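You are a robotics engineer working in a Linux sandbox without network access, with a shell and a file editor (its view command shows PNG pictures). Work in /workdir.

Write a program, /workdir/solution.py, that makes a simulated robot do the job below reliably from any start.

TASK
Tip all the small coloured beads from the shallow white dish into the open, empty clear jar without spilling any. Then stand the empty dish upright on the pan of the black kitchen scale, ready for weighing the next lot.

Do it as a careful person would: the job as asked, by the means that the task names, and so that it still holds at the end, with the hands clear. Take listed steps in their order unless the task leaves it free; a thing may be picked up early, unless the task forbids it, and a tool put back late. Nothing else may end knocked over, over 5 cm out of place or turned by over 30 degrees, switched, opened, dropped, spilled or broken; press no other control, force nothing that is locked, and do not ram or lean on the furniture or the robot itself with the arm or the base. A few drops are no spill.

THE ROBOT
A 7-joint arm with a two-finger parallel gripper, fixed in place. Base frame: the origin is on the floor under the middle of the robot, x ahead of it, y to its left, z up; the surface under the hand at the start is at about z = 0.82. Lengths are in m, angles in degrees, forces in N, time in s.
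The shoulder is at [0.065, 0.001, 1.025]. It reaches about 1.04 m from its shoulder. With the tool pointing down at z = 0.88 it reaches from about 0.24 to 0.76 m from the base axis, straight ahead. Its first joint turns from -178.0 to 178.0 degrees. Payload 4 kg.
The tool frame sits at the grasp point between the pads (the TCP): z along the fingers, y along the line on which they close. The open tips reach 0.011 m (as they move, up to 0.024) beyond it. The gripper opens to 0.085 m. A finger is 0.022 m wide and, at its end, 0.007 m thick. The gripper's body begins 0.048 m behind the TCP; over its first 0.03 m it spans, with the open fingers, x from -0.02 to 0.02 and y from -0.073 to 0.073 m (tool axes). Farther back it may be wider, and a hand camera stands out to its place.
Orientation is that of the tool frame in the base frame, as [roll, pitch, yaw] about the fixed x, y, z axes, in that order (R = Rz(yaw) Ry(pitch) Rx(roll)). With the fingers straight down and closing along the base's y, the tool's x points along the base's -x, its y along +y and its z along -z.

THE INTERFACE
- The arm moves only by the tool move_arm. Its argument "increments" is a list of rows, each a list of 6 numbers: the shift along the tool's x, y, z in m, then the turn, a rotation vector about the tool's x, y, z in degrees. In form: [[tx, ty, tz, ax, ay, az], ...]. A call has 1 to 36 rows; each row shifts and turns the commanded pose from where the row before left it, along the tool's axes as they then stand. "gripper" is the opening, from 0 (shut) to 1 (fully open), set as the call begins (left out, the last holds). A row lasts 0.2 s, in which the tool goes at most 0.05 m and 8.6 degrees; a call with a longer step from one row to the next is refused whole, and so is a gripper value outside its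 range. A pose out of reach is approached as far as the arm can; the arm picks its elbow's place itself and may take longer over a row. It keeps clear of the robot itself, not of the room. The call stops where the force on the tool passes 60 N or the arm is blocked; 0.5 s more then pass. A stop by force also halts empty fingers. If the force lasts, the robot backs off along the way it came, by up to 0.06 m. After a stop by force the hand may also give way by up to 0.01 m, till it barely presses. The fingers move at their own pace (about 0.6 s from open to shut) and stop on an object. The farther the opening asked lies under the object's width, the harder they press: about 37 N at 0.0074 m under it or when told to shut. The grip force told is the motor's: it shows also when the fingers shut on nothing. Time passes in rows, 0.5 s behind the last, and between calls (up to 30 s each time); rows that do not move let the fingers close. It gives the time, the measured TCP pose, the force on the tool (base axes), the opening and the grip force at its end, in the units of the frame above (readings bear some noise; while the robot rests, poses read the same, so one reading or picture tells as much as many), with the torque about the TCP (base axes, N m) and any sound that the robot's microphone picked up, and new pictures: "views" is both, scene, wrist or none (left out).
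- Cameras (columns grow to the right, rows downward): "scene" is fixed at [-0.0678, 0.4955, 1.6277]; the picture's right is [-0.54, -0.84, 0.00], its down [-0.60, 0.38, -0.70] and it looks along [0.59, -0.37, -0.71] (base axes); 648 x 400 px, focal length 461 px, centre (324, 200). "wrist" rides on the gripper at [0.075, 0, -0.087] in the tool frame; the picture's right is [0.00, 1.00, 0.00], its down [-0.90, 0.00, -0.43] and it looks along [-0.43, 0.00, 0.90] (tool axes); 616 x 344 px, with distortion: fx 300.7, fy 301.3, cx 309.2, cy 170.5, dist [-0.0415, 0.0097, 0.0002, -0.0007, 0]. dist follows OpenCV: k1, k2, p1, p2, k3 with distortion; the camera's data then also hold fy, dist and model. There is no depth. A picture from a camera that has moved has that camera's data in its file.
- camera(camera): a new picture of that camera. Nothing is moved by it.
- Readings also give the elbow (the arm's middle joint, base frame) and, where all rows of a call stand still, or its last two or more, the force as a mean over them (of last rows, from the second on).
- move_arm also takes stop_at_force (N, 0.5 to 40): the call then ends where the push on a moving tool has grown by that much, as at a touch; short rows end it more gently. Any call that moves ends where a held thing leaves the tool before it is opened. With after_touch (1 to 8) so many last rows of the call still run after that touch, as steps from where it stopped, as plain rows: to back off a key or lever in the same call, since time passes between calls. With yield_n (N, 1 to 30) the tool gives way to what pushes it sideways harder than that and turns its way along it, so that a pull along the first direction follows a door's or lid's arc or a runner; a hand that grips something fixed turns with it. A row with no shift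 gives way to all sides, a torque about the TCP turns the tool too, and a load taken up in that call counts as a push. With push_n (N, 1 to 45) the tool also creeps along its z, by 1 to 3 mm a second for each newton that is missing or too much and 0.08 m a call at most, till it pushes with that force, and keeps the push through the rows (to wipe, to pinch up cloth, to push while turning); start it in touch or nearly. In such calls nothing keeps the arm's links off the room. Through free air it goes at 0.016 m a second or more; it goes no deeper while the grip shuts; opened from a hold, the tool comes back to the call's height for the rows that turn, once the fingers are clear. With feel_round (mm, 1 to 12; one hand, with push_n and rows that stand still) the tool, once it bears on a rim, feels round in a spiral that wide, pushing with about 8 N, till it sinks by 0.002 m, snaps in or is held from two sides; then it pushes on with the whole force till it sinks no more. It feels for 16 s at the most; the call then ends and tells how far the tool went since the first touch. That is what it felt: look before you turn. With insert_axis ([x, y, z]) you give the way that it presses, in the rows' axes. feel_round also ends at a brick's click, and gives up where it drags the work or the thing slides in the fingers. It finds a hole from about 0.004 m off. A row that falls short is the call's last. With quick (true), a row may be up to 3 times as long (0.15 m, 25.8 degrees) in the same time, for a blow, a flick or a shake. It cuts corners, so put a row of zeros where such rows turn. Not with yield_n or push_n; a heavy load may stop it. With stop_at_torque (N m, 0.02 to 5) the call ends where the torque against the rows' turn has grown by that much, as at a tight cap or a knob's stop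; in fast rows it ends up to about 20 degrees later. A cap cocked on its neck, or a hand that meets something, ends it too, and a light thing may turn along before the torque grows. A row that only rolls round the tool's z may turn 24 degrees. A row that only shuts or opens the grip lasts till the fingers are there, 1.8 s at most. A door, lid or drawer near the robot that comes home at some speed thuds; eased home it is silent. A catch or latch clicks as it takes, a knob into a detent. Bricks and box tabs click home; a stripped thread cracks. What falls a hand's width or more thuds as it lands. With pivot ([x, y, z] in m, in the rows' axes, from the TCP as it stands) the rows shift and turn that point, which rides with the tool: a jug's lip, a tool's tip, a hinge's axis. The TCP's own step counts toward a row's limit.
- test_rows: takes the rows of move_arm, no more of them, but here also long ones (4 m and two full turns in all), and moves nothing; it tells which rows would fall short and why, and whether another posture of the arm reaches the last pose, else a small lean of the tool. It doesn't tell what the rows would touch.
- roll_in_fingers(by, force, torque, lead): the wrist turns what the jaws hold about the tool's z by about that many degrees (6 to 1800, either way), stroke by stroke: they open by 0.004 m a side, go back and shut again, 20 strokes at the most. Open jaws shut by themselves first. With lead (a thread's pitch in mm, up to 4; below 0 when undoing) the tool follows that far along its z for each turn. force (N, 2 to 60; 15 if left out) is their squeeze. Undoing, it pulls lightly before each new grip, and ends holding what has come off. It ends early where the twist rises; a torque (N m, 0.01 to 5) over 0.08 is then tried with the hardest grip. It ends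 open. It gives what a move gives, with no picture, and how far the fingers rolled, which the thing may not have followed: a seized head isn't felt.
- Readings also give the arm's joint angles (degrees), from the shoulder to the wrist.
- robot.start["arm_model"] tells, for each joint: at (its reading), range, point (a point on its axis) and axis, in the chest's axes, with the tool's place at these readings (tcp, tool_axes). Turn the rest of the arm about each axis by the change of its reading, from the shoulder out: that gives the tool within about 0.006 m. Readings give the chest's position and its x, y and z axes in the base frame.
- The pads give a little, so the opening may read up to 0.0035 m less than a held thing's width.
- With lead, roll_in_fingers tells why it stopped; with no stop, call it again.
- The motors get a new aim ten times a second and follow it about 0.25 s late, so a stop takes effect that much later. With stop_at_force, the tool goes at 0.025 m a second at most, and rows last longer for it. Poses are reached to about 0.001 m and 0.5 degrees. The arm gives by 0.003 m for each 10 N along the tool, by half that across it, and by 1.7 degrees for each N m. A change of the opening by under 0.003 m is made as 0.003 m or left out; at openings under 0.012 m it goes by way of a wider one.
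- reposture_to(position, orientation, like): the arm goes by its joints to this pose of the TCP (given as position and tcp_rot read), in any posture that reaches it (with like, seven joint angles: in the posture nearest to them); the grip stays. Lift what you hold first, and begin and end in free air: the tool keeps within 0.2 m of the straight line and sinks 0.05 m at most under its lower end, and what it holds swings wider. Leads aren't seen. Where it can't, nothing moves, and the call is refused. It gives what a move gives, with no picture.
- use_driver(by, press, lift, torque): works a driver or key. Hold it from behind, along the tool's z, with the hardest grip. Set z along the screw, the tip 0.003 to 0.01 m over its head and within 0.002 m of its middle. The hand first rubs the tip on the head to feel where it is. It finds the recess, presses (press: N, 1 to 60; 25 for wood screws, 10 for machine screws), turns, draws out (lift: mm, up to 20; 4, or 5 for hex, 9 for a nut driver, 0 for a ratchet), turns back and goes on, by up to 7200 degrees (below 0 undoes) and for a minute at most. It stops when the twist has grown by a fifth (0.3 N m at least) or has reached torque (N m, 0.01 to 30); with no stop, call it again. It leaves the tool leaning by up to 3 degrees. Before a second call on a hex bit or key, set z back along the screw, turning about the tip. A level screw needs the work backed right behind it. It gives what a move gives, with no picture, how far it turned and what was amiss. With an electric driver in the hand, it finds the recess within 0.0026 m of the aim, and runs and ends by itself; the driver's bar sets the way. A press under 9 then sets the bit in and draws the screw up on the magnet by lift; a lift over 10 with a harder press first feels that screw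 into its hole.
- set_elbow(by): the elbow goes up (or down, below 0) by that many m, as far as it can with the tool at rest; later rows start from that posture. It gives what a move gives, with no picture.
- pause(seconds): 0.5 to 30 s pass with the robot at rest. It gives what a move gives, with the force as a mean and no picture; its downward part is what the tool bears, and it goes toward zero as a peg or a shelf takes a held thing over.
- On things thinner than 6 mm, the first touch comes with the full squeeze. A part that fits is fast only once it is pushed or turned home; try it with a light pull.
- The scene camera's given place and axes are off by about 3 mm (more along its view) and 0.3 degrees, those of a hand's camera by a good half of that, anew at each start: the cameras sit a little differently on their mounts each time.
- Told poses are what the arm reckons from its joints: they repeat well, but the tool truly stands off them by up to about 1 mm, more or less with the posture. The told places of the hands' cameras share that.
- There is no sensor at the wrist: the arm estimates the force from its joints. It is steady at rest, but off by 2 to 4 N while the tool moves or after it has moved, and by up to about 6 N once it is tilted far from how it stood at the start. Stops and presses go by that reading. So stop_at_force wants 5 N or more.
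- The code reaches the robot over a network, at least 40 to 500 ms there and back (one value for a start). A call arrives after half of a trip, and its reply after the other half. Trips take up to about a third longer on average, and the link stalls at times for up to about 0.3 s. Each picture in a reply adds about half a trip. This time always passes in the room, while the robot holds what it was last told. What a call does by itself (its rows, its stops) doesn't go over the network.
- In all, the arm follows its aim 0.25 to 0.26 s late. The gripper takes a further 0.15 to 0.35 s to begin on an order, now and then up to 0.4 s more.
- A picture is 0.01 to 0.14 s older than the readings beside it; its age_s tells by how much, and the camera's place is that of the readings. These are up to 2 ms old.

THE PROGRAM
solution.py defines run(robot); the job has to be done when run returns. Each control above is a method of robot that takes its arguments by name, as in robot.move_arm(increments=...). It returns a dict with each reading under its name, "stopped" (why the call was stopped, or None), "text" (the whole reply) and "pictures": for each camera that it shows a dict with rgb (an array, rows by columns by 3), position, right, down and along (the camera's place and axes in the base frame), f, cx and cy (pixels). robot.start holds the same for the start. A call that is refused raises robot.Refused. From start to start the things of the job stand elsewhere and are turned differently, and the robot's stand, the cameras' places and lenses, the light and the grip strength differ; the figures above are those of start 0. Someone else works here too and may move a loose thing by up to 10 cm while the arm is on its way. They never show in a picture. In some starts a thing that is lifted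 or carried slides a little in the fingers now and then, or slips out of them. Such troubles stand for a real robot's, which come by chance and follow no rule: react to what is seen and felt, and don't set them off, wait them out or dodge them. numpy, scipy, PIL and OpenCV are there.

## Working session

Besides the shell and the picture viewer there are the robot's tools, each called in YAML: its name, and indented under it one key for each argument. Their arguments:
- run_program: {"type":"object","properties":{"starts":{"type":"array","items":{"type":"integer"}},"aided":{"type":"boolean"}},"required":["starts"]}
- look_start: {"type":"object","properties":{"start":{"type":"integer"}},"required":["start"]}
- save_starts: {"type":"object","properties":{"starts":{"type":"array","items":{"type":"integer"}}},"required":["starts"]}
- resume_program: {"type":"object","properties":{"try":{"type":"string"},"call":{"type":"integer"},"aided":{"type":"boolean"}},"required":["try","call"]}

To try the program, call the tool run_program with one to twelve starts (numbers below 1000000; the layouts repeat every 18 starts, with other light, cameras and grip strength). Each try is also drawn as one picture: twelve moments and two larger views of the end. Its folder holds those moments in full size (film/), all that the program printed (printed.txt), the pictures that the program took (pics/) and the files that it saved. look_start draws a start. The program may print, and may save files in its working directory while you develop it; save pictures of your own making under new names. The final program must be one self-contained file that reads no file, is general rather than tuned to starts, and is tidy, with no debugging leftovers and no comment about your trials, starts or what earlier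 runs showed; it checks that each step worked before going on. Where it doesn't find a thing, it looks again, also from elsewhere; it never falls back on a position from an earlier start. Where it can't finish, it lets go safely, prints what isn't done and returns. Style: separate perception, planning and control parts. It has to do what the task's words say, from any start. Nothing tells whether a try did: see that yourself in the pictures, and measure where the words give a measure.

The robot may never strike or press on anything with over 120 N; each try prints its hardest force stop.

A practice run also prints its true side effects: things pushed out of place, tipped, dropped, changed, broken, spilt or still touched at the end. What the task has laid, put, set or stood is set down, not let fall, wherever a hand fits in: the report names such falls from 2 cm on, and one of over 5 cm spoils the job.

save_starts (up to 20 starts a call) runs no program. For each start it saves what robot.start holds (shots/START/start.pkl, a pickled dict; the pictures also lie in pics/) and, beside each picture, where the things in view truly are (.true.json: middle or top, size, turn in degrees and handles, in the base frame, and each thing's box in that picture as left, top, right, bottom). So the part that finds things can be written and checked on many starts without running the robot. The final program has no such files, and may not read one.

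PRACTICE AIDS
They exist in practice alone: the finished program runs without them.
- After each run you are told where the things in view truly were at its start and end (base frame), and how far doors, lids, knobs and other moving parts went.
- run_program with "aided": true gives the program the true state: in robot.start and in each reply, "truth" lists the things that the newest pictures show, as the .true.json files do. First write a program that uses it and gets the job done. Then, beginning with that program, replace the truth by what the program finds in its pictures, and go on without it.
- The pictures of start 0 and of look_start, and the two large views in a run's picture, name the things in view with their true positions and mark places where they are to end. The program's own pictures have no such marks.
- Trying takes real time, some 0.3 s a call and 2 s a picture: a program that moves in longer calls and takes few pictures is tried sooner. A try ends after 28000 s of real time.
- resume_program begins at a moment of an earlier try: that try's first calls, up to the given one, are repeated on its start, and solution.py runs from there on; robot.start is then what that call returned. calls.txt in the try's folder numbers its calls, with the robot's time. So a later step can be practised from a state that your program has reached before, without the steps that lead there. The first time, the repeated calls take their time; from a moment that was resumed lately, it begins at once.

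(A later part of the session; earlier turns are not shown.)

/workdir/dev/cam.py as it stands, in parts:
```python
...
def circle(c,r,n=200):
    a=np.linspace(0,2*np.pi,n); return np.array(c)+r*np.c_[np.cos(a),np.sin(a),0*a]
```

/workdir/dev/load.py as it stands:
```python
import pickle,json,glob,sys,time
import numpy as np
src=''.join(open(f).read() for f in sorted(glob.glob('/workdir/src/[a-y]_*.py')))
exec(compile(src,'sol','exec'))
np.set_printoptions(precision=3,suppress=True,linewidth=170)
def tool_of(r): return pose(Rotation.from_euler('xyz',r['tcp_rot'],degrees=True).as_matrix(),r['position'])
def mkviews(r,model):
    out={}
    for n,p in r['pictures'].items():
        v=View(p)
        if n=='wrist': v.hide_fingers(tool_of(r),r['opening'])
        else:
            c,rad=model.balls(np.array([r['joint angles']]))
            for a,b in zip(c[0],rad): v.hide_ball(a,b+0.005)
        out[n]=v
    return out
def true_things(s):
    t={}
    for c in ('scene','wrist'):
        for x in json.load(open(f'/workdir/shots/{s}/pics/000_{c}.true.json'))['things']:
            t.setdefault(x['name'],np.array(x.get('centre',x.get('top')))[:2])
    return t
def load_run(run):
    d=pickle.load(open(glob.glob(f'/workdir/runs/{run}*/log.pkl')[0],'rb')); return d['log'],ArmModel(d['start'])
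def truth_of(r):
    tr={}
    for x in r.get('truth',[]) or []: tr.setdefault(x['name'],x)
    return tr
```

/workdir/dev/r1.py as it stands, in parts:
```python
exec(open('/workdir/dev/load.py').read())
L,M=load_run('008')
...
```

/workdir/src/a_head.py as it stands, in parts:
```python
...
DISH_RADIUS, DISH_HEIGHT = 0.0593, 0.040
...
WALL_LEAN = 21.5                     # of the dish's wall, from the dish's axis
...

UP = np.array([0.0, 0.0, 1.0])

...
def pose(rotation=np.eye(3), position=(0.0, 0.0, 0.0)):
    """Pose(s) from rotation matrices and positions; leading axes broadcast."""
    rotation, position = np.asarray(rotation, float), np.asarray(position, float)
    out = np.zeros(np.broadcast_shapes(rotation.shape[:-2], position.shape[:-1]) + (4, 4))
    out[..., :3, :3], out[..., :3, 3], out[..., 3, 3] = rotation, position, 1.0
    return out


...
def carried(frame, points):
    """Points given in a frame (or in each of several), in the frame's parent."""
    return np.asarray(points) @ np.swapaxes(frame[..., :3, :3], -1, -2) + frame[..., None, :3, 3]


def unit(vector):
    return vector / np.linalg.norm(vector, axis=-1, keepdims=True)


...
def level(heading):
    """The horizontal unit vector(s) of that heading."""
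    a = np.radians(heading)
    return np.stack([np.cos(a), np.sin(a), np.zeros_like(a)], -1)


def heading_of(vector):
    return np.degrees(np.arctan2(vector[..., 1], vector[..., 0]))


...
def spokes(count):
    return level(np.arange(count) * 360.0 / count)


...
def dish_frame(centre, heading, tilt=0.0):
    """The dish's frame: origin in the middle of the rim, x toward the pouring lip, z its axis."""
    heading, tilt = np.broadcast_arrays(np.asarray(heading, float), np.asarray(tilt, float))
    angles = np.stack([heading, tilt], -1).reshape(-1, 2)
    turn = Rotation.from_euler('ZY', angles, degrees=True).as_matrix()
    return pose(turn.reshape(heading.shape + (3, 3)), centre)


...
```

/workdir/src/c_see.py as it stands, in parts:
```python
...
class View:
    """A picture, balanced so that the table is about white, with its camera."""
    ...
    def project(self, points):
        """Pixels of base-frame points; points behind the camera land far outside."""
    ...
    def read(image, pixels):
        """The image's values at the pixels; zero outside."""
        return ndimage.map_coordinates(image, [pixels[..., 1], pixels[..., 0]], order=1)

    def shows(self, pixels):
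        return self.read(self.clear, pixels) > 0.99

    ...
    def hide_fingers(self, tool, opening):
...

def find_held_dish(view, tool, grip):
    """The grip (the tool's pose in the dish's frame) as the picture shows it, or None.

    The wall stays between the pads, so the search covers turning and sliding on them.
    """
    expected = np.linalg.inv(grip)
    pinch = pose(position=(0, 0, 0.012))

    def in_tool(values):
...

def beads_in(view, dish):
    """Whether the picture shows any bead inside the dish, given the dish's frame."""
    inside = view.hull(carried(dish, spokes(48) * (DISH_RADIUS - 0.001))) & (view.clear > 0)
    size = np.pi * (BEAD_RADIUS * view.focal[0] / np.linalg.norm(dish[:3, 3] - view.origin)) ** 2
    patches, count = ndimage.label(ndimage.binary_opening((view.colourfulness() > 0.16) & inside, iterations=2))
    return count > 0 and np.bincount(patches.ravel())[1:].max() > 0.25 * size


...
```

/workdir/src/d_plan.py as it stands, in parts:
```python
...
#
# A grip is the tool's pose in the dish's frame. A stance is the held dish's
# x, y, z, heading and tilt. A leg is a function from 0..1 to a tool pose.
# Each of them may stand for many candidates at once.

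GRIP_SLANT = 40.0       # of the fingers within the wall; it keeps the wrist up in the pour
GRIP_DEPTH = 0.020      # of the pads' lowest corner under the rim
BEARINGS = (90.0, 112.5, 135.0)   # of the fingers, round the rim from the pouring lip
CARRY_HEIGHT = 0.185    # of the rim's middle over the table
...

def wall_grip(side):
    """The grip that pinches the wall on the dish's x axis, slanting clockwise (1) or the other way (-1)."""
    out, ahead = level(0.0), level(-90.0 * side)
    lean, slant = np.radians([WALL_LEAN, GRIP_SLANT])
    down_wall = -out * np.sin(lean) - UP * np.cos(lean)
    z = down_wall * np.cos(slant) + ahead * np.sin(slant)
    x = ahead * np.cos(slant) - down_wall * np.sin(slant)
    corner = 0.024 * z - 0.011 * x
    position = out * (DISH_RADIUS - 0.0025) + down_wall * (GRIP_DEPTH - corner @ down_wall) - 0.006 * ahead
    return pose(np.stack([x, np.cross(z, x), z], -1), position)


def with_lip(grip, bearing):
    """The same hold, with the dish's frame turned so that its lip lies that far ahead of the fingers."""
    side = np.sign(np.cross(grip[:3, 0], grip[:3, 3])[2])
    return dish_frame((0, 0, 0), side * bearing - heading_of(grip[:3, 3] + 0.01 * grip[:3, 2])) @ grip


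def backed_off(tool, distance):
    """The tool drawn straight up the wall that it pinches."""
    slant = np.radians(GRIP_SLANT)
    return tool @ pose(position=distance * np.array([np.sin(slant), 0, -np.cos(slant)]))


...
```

View /workdir/m.png

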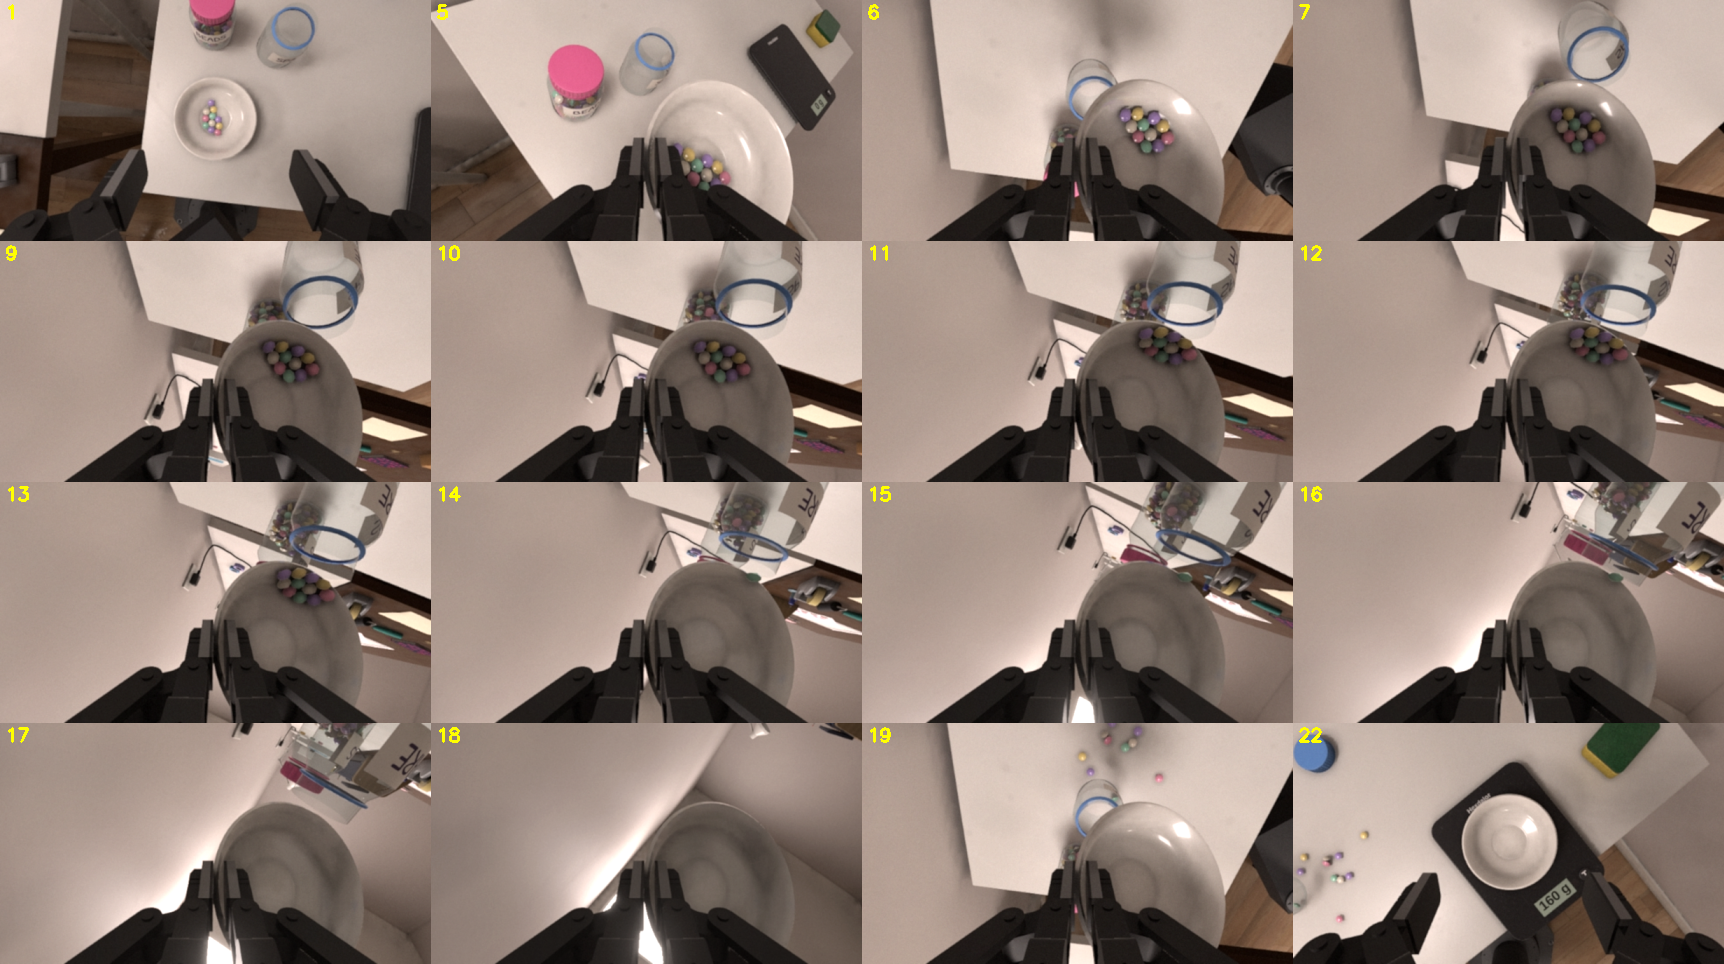

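```bash
cd /workdir; cat > dev/r2.py <<'EOF'
exec(open('/workdir/dev/load.py').read())
ims=[]
for a in sys.argv[1:]:
    run,i=a.split(':'); L,M=load_run(run); e=L[int(i)]; r=e['reply']; v=mkviews(r,M)['wrist']; tool=tool_of(r)
    g1=L[int(i)+1]['grip'] if int(i)+1<len(L) and L[int(i)+1]['grip'] is not None else e['grip']
    im=r['pictures']['wrist']['rgb'][...,::-1].astype(np.float32)
    px=v.project(carried(tool@np.linalg.inv(e['grip']),spokes(40)*DISH_RADIUS)); x0=int(np.clip(px[:,0].mean()-135,0,616-270))
    c=im[90:344,x0:x0+270]; c=np.clip(c*200/np.percentile(c,85),0,255).astype(np.uint8); k=2.3
    c=cv2.resize(c,None,fx=k,fy=k,interpolation=cv2.INTER_CUBIC)
    for g,col in ((e['grip'],(0,255,0)),(g1,(0,0,255))):
        for p in v.project(carried(tool@np.linalg.inv(g),spokes(40)*DISH_RADIUS)): cv2.circle(c,(int((p[0]-x0+.5)*k),int((p[1]-90+.5)*k)),1,col,-1)
    cv2.putText(c,a,(5,18),0,0.6,(0,255,255),2); ims.append(c)
while len(ims)%3: ims.append(np.zeros_like(ims[0]))
cv2.imwrite('m.png',np.vstack([np.hstack(ims[i:i+3]) for i in range(0,len(ims),3)]))
EOF
python3 dev/r2.py 009_start2:4 009_start2:7 009_start2:13 009_start4:4 009_start4:6 009_start4:8; cut -c1-170 runs/009_start4/trace.txt | sed -n 6,14p
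```

```text
 4 c14 t33 pick jar(-3.7,-1.6) pan[0.0,0.0] GRIP tilt 4.5 dg(8.7,4.4) op 6.8 err(4.3,-4.5,2.2;2.5) beads
 5 c16 t36 pick jar(-3.7,-1.6) pan[0.0,0.0] GRIP tilt 1.2 dg(4.4,1.2) op 6.4 err(4.5,-2.2,3.0;0.2) beads
  plan pour side -1 b -96 h -411 merit 1.06 n 6 [  6  81 -26  48 -81  97 -79] from [ 17  28 -29  95 -32  56  65]
 6 c20 t48 reach_jar JAR(-2.1,2.3) pan[0.0,0.0] GRIP tilt 43.3 dg(4.3,1.9) op 5.2 err(-4.3,-1.0,3.5;-0.7) beads
 7 c22 t53 reach_jar JAR(-1.9,2.3) pan(-6.3,-1.0) GRIP tilt 82.8 dg(24.4,22.2) op 5.2 err(-4.4,19.4,-5.4;20.8) beads
 8 c24 t62 pour JAR(-2.5,2.0) pan(-6.3,-1.0) GRIP tilt 72.0 dg(6.3,2.9) op 4.8 err(-8.3,24.6,-12.2;23.0) beads
 9 c26 t69 pour JAR(-2.3,2.4) pan(-6.3,-1.0) GRIP tilt 81.9 dg(4.6,9.3) op 4.8 err(-7.6,28.2,-11.5;22.9) beads
10 c29 t80 pour JAR(-3.0,2.3) pan(-6.3,-1.0) GRIP tilt 91.8 dg(2.9,6.6) op 4.8 err(-14.4,29.8,-7.7;24.8) beads
  call 30 t 83.2 pour None [0.5821, 0.4463, 1.0091] 0.0048 [1.3, -0.8, -1.9] SHORT
```

View /workdir/m.png

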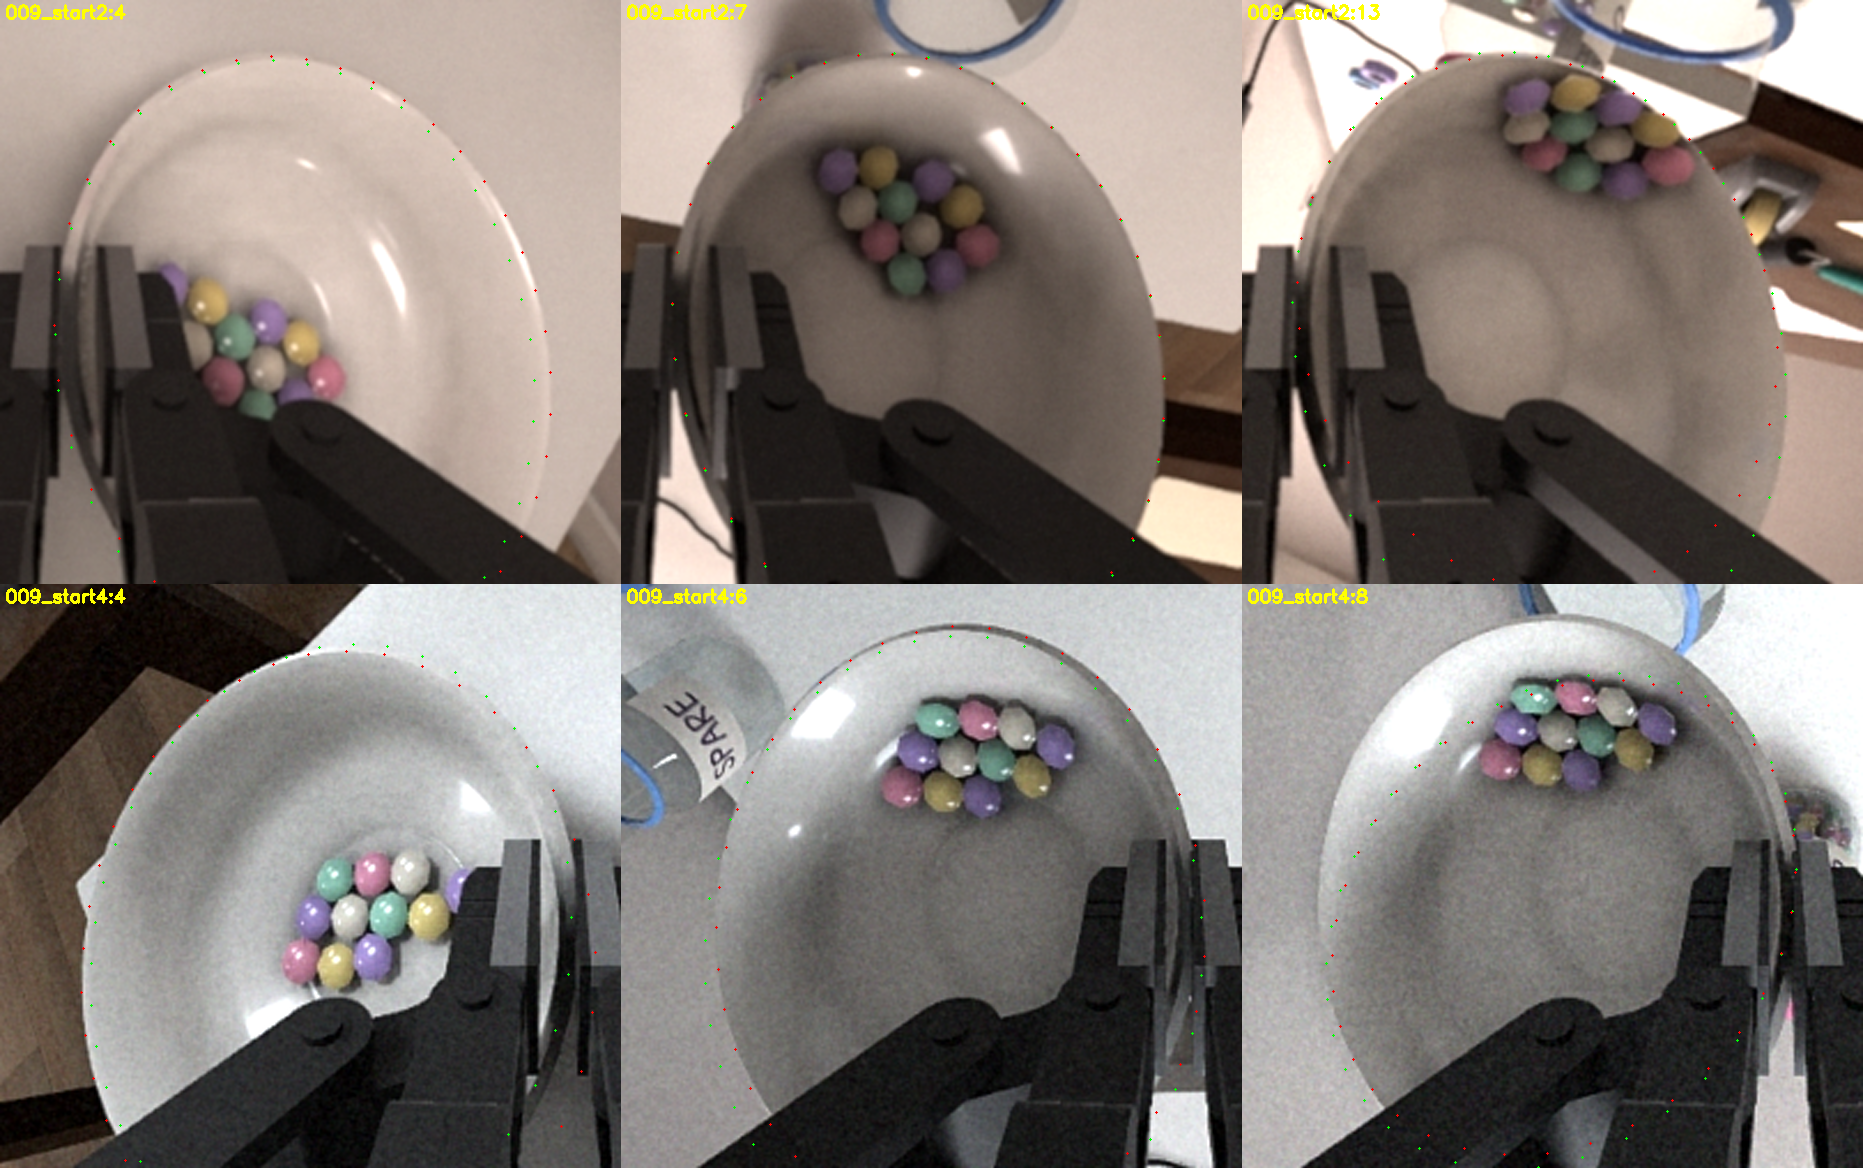

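```bash
cd /workdir; cat > dev/r3.py <<'EOF'
exec(open('/workdir/dev/load.py').read())
print('nominal',carried(np.linalg.inv(wall_grip(1)),[[0,0,-0.0195]])*1000, np.linalg.inv(wall_grip(1))[:3,2])
for run in sys.argv[1:]:
    L,M=load_run(run); out=[];last=None
    for i,e in enumerate(L):
        if e['grip'] is None: continue
        r=e['reply']; t=truth_of(r).get('sorting dish'); tool=tool_of(r)
        side=np.sign(np.cross(e['grip'][:3,0],e['grip'][:3,3])[2])
        c=carried(np.linalg.inv(tool),[t['centre']])[0]*1000*[1,side,1]
        n=(tool@np.linalg.inv(wall_grip(side)))[2,2]
        if last is None or np.linalg.norm(c-last)>1.6: out.append('%d:(%.1f,%.1f,%.1f) op%.1f tilt %d d%.0f'%(i,*c,r['opening']*1000,t['tilt'],t['tilt']-np.degrees(np.arccos(n)))); last=c
    print(run,'side',side,'F',r['gripper_force'],L[5]['reply']['gripper_force'],' | '.join(out))
EOF
python3 dev/r3.py 008 009_start{2,3,4,5,6,7}
```

```text
nominal [[-23.954  45.701  37.881]] [ 0.598  0.367 -0.713]
008 side 1.0 F 34.2 36.1 4:(-22.6,47.0,35.9) op6.7 tilt 2 d2 | 5:(-22.1,47.1,40.3) op6.1 tilt 4 d-1 | 6:(-20.9,47.2,45.2) op4.4 tilt 43 d-4 | 12:(-20.9,46.6,43.3) op4.4 tilt 102 d-4 | 20:(-22.4,47.7,45.7) op4.4 tilt 0 d-4
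009_start2 side 1.0 F 36.4 36.9 4:(-22.3,46.2,36.2) op7.2 tilt 2 d2 | 13:(-20.7,46.1,35.7) op7.2 tilt 108 d0
009_start3 side 1.0 F 26.8 29.3 4:(-22.5,45.7,36.0) op7.0 tilt 1 d1 | 6:(-22.2,45.6,39.5) op6.7 tilt 43 d-2 | 10:(-20.3,47.1,40.8) op6.3 tilt 88 d-4 | 18:(-14.5,47.5,42.1) op5.2 tilt 148 d-12 | 19:(-13.4,47.2,44.3) op4.8 tilt 47 d-10
009_start4 side -1.0 F 30.5 31.9 4:(-22.1,45.6,36.6) op6.8 tilt 2 d2 | 5:(-21.5,45.8,39.6) op6.4 tilt 1 d-3 | 6:(-18.9,46.1,43.5) op5.2 tilt 44 d-6 | 8:(-16.5,46.7,43.6) op4.8 tilt 49 d-9
009_start5 side 1.0 F 27.1 26.8 4:(-22.0,46.2,37.3) op7.2 tilt 2 d2
009_start6 side 1.0 F 44.8 44.9 4:(-21.1,45.8,36.4) op7.2 tilt 2 d2 | 5:(-20.9,46.3,39.7) op7.2 tilt 2 d-1 | 14:(-20.5,47.5,38.6) op7.2 tilt 114 d-3 | 20:(-20.6,48.2,45.6) op6.4 tilt 4 d1
009_start7 side 1.0 F 36.4 36.9 4:(-21.7,46.7,37.1) op7.3 tilt 2 d2 | 11:(-21.3,46.2,35.6) op7.3 tilt 96 d0 | 20:(-21.2,47.3,37.9) op7.3 tilt 3 d-2
```

```bash
cd /workdir; python3 - <<'EOF'
p='src/d_plan.py'; s=open(p).read()
a=s.index('def wall_grip(side):'); b=s.index('def backed_off')
s=s[:a]+s[b:]
s=s.replace("""GRIP_SLANT = 40.0       # of the fingers within the wall; it keeps the wrist up in the pour
GRIP_DEPTH = 0.020      # of the pads' lowest corner under the rim
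""","")
s=s.replace('''# A grip is the tool's pose in the dish's frame. A stance is the held dish's
# x, y, z, heading and tilt. A leg is a function from 0..1 to a tool pose.
# Each of them may stand for many candidates at once.''','''# A stance is the held dish's x, y, z, heading and tilt. A leg is a function
# from 0..1 to a tool pose. Both may stand for many candidates at once.''')
s=s.replace('def backed_off','''def with_lip(grip, bearing):
    """The same hold, with the dish's frame turned so that its lip lies that far ahead of the fingers."""
    return dish_frame((0, 0, 0), side_of(grip) * bearing - heading_of(grip[:3, 3] + 0.01 * grip[:3, 2])) @ grip


def backed_off''')
open(p,'w').write(s)
p='src/a_head.py'; s=open(p).read()
s=s.replace("UP = np.array","""# How the fingers sit on the dish's wall: the depth of the pads' lowest corner under the rim, their slant
# within the wall (it keeps the wrist up in the pour), their lean and twist across it, their shift outward.
GRIP_SLANT = 40.0
SEAT = np.array([0.020, GRIP_SLANT, WALL_LEAN, 0.0, 0.0])

UP = np.array""")
s=s.rstrip('\n')+'''


def wall_grip(side, seat=SEAT):
    """The grip (the tool's pose in the dish's frame) on the wall at the dish's x axis.

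    The fingers slant clockwise for side 1 and the other way for side -1.
    """
    depth, slant, lean, twist, shift = np.moveaxis(seat, -1, 0)[..., None]
    slant, lean = np.radians(slant), np.radians(lean)
    out, ahead = level(side * twist[..., 0]), level(side * (twist[..., 0] - 90))
    down_wall = -out * np.sin(lean) - UP * np.cos(lean)
    z = down_wall * np.cos(slant) + ahead * np.sin(slant)
    x = ahead * np.cos(slant) - down_wall * np.sin(slant)
    corner = 0.024 * np.cos(slant) + 0.011 * np.sin(slant)
    position = level(0.0) * (DISH_RADIUS - 0.0025 + shift) + down_wall * (depth - corner) - 0.006 * ahead
    return pose(np.stack([x, np.cross(z, x), z], -1), position)


def side_of(grip):
    return np.sign(np.cross(grip[:3, 0], grip[:3, 3])[2])


'''
open(p,'w').write(s)
p='src/c_see.py'; s=open(p).read()
a=s.index('def find_held_dish'); b=s.index('def beads_in')
s=s[:a]+'''SEAT_SPREAD = np.array([0.006, 10.0, 3.0, 3.0, 0.001])      # how far the seat may lie from the planned one
SLIP_SPREAD = np.array([0.003, 5.0, 2.0, 2.0, 0.0007])       # and how much one slide may change it


def find_seat(view, tool, side, last):
    """How the held dish sits between the pads, by its outline, and how well the picture bears that out."""
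    def outline(seat):
        return view.project(carried(tool @ np.linalg.inv(wall_grip(side, seat)), spokes(120) * DISH_RADIUS))

    random, seat, image = np.random.default_rng(0), last, np.log(view.grey + 0.1)
    offsets = np.arange(-40, 40.1, 0.5)
    for width in (1.0, 0.3):
        pixels = outline(seat)
        along = unit(np.roll(pixels, -1, 0) - np.roll(pixels, 1, 0))
        normals = along[:, ::-1] * [1, -1]
        normals *= np.sign(np.sum(normals * (pixels - pixels.mean(0))))
        across = pixels[:, None] + offsets[:, None] * normals[:, None]
        profile = np.mean([view.read(image, across + k * along[:, None]) for k in range(-3, 4)], 0)
        sharp, soft = (ndimage.gaussian_filter1d(profile, sigma, order=1, mode='nearest') for sigma in (1.6, 6))
        edge = np.abs(ndimage.gaussian_filter1d(sharp - soft, 0.7, axis=0, mode='wrap'))
        shown = ndimage.minimum_filter1d(view.shows(across), 13)
        evidence = np.minimum(np.log1p((edge / (2 * np.median(edge[shown]))) ** 2), CAP)
        evidence = np.where(shown, evidence - OUT * np.roll(evidence, -7, 1), 0)[shown[:, 60:100].any(1)]
        slopes = np.sum((outline(seat + 0.1 * np.diag(SLIP_SPREAD)) - pixels) * normals, 2)[:, shown[:, 60:100].any(1)] / 0.1
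        mean, spread = np.zeros(5), width * np.eye(5)
        for count in (30000, 4000, 4000, 2000):
            steps = np.vstack([np.zeros(5), mean + random.standard_normal((count, 5)) @ spread])
            cells = np.clip(np.round((steps @ slopes - offsets[0]) / 0.5).astype(int), 0, len(offsets) - 1)
            fit = evidence[np.arange(len(evidence)), cells].sum(1)
            trials = seat + steps * SLIP_SPREAD
            merit = (fit - W1 * np.sum(((trials - SEAT) / SEAT_SPREAD) ** 2, 1)
                     - W2 * np.log1p(np.sum(((trials - last) / SLIP_SPREAD) ** 2, 1) / 0.5))
            best = np.argsort(-merit)[:40]
            mean, spread = steps[best[0]], np.linalg.cholesky(np.cov(steps[best].T) + 1e-4 * np.eye(5)).T * 0.7
        seat = trials[best[0]]
    return seat, fit[best[0]] / len(evidence)


CAP,OUT,W1,W2=3.0,0.3,2.0,4.0


def regripped(grip, seat):
    """The grip for that seat, with the dish's frame turned as little as may be."""
    before, now = np.linalg.inv(grip), np.linalg.inv(wall_grip(side_of(grip), seat))
    swing = Rotation.align_vectors([now[:3, 2]], [before[:3, 2]])[0].as_matrix()
    return np.linalg.inv(pose(swing @ before[:3, :3], now[:3, 3]))


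'''+s[b:]
open(p,'w').write(s)
EOF
cat > dev/r4.py <<'EOF'
exec(open('/workdir/dev/load.py').read())
import os
exec(os.environ.get('SET',''))
allv=[]
for run in sys.argv[1:]:
    L,M=load_run(run); seat=SEAT; E=[]; t0=time.time(); rows=[]
    for i,e in enumerate(L):
        if e['grip'] is None: seat=SEAT; continue
        r=e['reply']; t=truth_of(r).get('sorting dish'); tool=tool_of(r); side=side_of(e['grip'])
        v=View(r['pictures']['wrist']); v.hide_fingers(tool,r['opening'])
        seat,q=find_seat(v,tool,side,seat); d=tool@np.linalg.inv(wall_grip(side,seat))
        if t is None: continue
        err=(d[:3,3]-0.0195*d[:3,2]-t['centre'])@tool[:3,:3]*1000*[1,side,1]; dt=np.degrees(np.arccos(d[2,2]))-t['tilt']
        E.append([*err,dt,q]); rows.append('  %d seat %s q %.2f err %s %.1f op %.1f'%(i,np.round(seat*[1000,1,1,1,1000],1),q,np.round(err,1),dt,r['opening']*1000))
    E=np.array(E); allv.append(E)
    print(run,'mean',E.mean(0).round(1),'sd',E.std(0).round(1),'maxdev',np.abs(E-np.median(E,0)).max(0).round(1),'minq %.2f'%E[:,4].min(),'%.2fs'%((time.time()-t0)/len(E)))
    if os.environ.get('V'): print('\n'.join(rows))
print('ALL mean',np.vstack(allv).mean(0).round(2),'within sd',np.vstack([E-E.mean(0) for E in allv]).std(0).round(2))
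EOF
python3 dev/r4.py 008 009_start{2,3,4,5,6,7}; V=1 python3 dev/r4.py 009_start3
```

```text
008 mean [ 2.9 -1.7 -3.6  1.6  2.3] sd [1.2 0.8 1.4 1.3 0.2] maxdev [1.9 1.3 3.1 2.9 0.4] minq 1.93 0.11s
009_start2 mean [ 0.7  1.  -0.5 -1.4  2. ] sd [1.  0.5 0.7 0.7 0.1] maxdev [1.8 1.  2.  1.5 0.2] minq 1.78 0.11s
009_start3 mean [ 2.3  0.3 -3.2  0.4  2.1] sd [1.4 0.9 1.1 1.4 0.2] maxdev [3.1 1.9 2.9 2.9 0.4] minq 1.71 0.10s
009_start4 mean [-0.9 -0.6 -0.8  1.4  2. ] sd [1.2 0.8 0.5 0.5 0.2] maxdev [3.1 2.1 0.8 0.8 0.4] minq 1.72 0.10s
009_start5 mean [ 3.  -0.2 -2.3  1.   2.1] sd [1.2 0.5 1.  0.8 0.1] maxdev [3.6 1.3 3.6 1.5 0.3] minq 1.80 0.11s
009_start6 mean [ 0.9  0.5 -3.5  0.1  2.1] sd [0.9 0.8 1.3 0.8 0.1] maxdev [2.2 2.1 4.  2.6 0.2] minq 1.87 0.11s
009_start7 mean [-0.2 -0.1  0.2  0.3  2. ] sd [1.5 0.9 1.1 1.3 0.1] maxdev [2.6 2.7 2.7 2.4 0.4] minq 1.68 0.11s
ALL mean [ 1.44 -0.06 -2.07  0.42  2.1 ] within sd [1.22 0.75 1.11 1.05 0.15]
009_start3 mean [ 2.3  0.3 -3.2  0.4  2.1] sd [1.4 0.9 1.1 1.4 0.2] maxdev [3.1 1.9 2.9 2.9 0.4] minq 1.71 0.11s
  4 seat [22.4 39.2 18.5  1.7 -0.8] q 2.14 err [ 0.9  1.3 -2.8] 2.1 op 7.0
  5 seat [23.3 38.6 19.2  2.2  0.1] q 2.27 err [ 0.6  1.8 -3.8] 0.4 op 7.0
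  6 seat [21.5 36.  20.   2.9  0.8] q 2.01 err [-0.3  1.8 -3.5] -1.8 op 6.7
  7 seat [22.4 35.8 20.   3.3  0.7] q 2.08 err [-0.4  0.9 -4.8] -1.7 op 6.7
  8 seat [22.9 35.2 20.   3.4  0.7] q 1.98 err [ 0.4  1.3 -4.3] -2.3 op 6.7
  9 seat [22.4 36.3 20.5 -1.1  1.3] q 2.03 err [ 2.3  1.5 -1.2] -0.6 op 6.7
  10 seat [23.7 35.7 20.  -2.1  0.9] q 2.05 err [ 3.4  0.4 -3.4] 0.5 op 6.3
  11 seat [24.2 36.3 19.8 -2.3  0.7] q 2.09 err [ 3.4  0.7 -4.5] 0.5 op 6.3
  12 seat [24.2 36.1 19.8 -1.9  0.5] q 2.08 err [ 3.1 -0.  -3.8] 1.0 op 6.3
  13 seat [24.4 36.3 20.7 -3.   0.3] q 1.90 err [ 3.7 -0.4 -2.2] 1.3 op 6.3
  14 seat [25.1 38.  20.7 -3.4 -0.1] q 1.97 err [ 3.9 -0.9 -4.2] 3.0 op 6.3
  15 seat [21.  36.5 19.1 -3.8 -0.3] q 2.02 err [ 2.4 -0.1 -0.6] 0.6 op 6.3
  16 seat [21.1 37.7 19.1 -3.  -0.6] q 1.71 err [ 1.7  0.  -2.5] 1.7 op 6.3
  17 seat [23.2 36.9 19.6 -3.4 -0.3] q 1.93 err [ 3.6 -0.6 -2.7] 1.9 op 6.3
  18 seat [22.9 27.1 18.4 -1.2 -0.7] q 2.46 err [ 2.8 -0.4 -3.5] -0.5 op 5.2
  19 seat [23.4 26.6 19.9 -3.7 -1.2] q 2.48 err [ 4.  -1.7 -4. ] 1.3 op 4.8
  20 seat [21.7 25.4 19.  -0.9 -0.5] q 2.23 err [ 2.2  0.4 -3.6] -0.3 op 4.8
  21 seat [21.3 24.5 20.  -1.3 -0.4] q 2.20 err [ 2.9  0.  -2.6] 0.7 op 4.8
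ALL mean [ 2.26  0.33 -3.21  0.44  2.09] within sd [1.41 0.94 1.09 1.37 0.18]
```

```bash
cd /workdir; sed -i 's/spokes(120) \* DISH_RADIUS))/spokes(120) * RR - UP * DD))/; s/^CAP,OUT,W1,W2=.*/CAP,OUT,W1,W2,RR,DD=3.0,0.3,2.0,4.0,0.0593,0.0/' src/c_see.py
for S in "RR=0.060" "RR=0.0603" "RR=0.060;DD=0.001" "RR=0.060;W2=8" "RR=0.060;W1=5" "RR=0.060;OUT=0" "RR=0.060;CAP=2" "RR=0.060;CAP=4"; do echo "$S $(SET="$S" python3 dev/r4.py 008 009_start{2,3,4,5,6,7} | tail -1)" & [ $(jobs -r | wc -l) -ge 2 ] && wait -n; done; wait
```

```text
RR=0.0603 ALL mean [ 0.65 -0.36 -2.07 -0.04  2.06] within sd [1.16 0.83 1.31 1.13 0.16]
RR=0.060 ALL mean [ 0.66 -0.25 -1.78  0.02  2.07] within sd [1.28 0.73 1.07 1.04 0.15]
RR=0.060;DD=0.001 ALL mean [ 1.68 -0.32 -3.02  0.1   2.08] within sd [1.06 0.73 1.23 0.95 0.16]
RR=0.060;W2=8 ALL mean [ 0.63 -0.13 -2.    0.1   2.02] within sd [1.21 0.73 1.04 1.09 0.15]
RR=0.060;W1=5 ALL mean [ 0.76 -0.29 -2.19  0.17  2.04] within sd [1.11 0.72 1.15 0.99 0.14]
RR=0.060;OUT=0 ALL mean [-0.25 -0.53 -1.63  0.46  2.48] within sd [0.8  0.5  0.91 0.89 0.13]
RR=0.060;CAP=2 ALL mean [ 1.16 -0.11 -2.49 -0.07  1.41] within sd [1.13 0.7  0.93 0.99 0.08]
RR=0.060;CAP=4 ALL mean [ 0.21 -0.28 -1.28  0.3   2.64] within sd [0.99 0.55 1.37 0.85 0.22]
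```

```bash
cd /workdir; for S in "CAP=4" "CAP=6" "CAP=4;RR=0.0595" "CAP=4;RR=0.0595;W2=8" "CAP=4;RR=0.0595;W1=5" "CAP=5;RR=0.0595;W1=5;W2=8"; do S="OUT=0;DD=-0.001;RR=0.06;$S"; echo "$S $(SET="$S" python3 dev/r4.py 008 009_start{2,3,4,5,6,7} | tail -1)" & [ $(jobs -r | wc -l) -ge 2 ] && wait -n; done; wait; SET="OUT=0;DD=-0.001;CAP=5;RR=0.0595;W1=5;W2=8" python3 dev/r4.py 008 009_start{2,3,4,5,6,7}
```

```text
OUT=0;DD=-0.001;RR=0.06;CAP=6 ALL mean [-1.22 -0.24  1.05  0.41  4.25] within sd [0.65 0.52 0.87 0.55 0.45]
OUT=0;DD=-0.001;RR=0.06;CAP=4 ALL mean [-0.92 -0.58 -0.08  0.58  3.24] within sd [0.61 0.51 1.02 0.77 0.21]
OUT=0;DD=-0.001;RR=0.06;CAP=4;RR=0.0595 ALL mean [-0.62 -0.05  0.06  0.76  3.31] within sd [0.69 0.54 0.84 0.94 0.23]
OUT=0;DD=-0.001;RR=0.06;CAP=4;RR=0.0595;W2=8 ALL mean [-0.37 -0.47 -0.39  0.8   3.22] within sd [0.68 0.51 0.79 0.85 0.24]
OUT=0;DD=-0.001;RR=0.06;CAP=4;RR=0.0595;W1=5 ALL mean [-0.48 -0.43 -0.64  0.72  3.23] within sd [0.63 0.57 0.78 0.85 0.24]
OUT=0;DD=-0.001;RR=0.06;CAP=5;RR=0.0595;W1=5;W2=8 ALL mean [-0.48 -0.46 -0.37  0.72  3.8 ] within sd [0.68 0.56 0.8  0.71 0.35]
008 mean [ 0.5 -1.9 -0.8  1.4  4.2] sd [0.6 0.5 1.1 0.6 0.3] maxdev [1.9 1.1 2.2 1.3 0.7] minq 3.56 0.09s
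009_start2 mean [-0.1  0.6  0.6 -0.5  3.7] sd [0.6 0.3 0.4 0.8 0.3] maxdev [1.3 0.6 1.  1.9 0.7] minq 2.93 0.10s
009_start3 mean [ 0.4 -0.3 -1.8  0.8  3.8] sd [0.7 0.8 0.9 0.6 0.4] maxdev [2.1 1.6 2.2 1.2 1. ] minq 2.94 0.10s
009_start4 mean [-2.9 -0.5  1.5  0.7  3.1] sd [1.2 0.6 0.9 0.8 0.5] maxdev [2.  1.4 1.4 1.8 1.1] minq 2.32 0.10s
009_start5 mean [ 0.7 -1.  -1.5  1.1  3.8] sd [0.6 0.6 0.7 0.6 0.2] maxdev [1.  1.  1.8 2.3 0.4] minq 3.40 0.10s
009_start6 mean [-1.1 -0.  -1.2  0.8  3.9] sd [0.4 0.4 0.8 0.8 0.3] maxdev [1.  1.1 1.9 2.4 0.7] minq 3.27 0.11s
009_start7 mean [-2.3 -0.1  1.7  0.8  3.6] sd [0.7 0.6 0.7 0.8 0.4] maxdev [1.3 1.4 1.6 2.1 1.3] minq 2.46 0.10s
ALL mean [-0.48 -0.46 -0.37  0.72  3.8 ] within sd [0.68 0.56 0.8  0.71 0.35]
```

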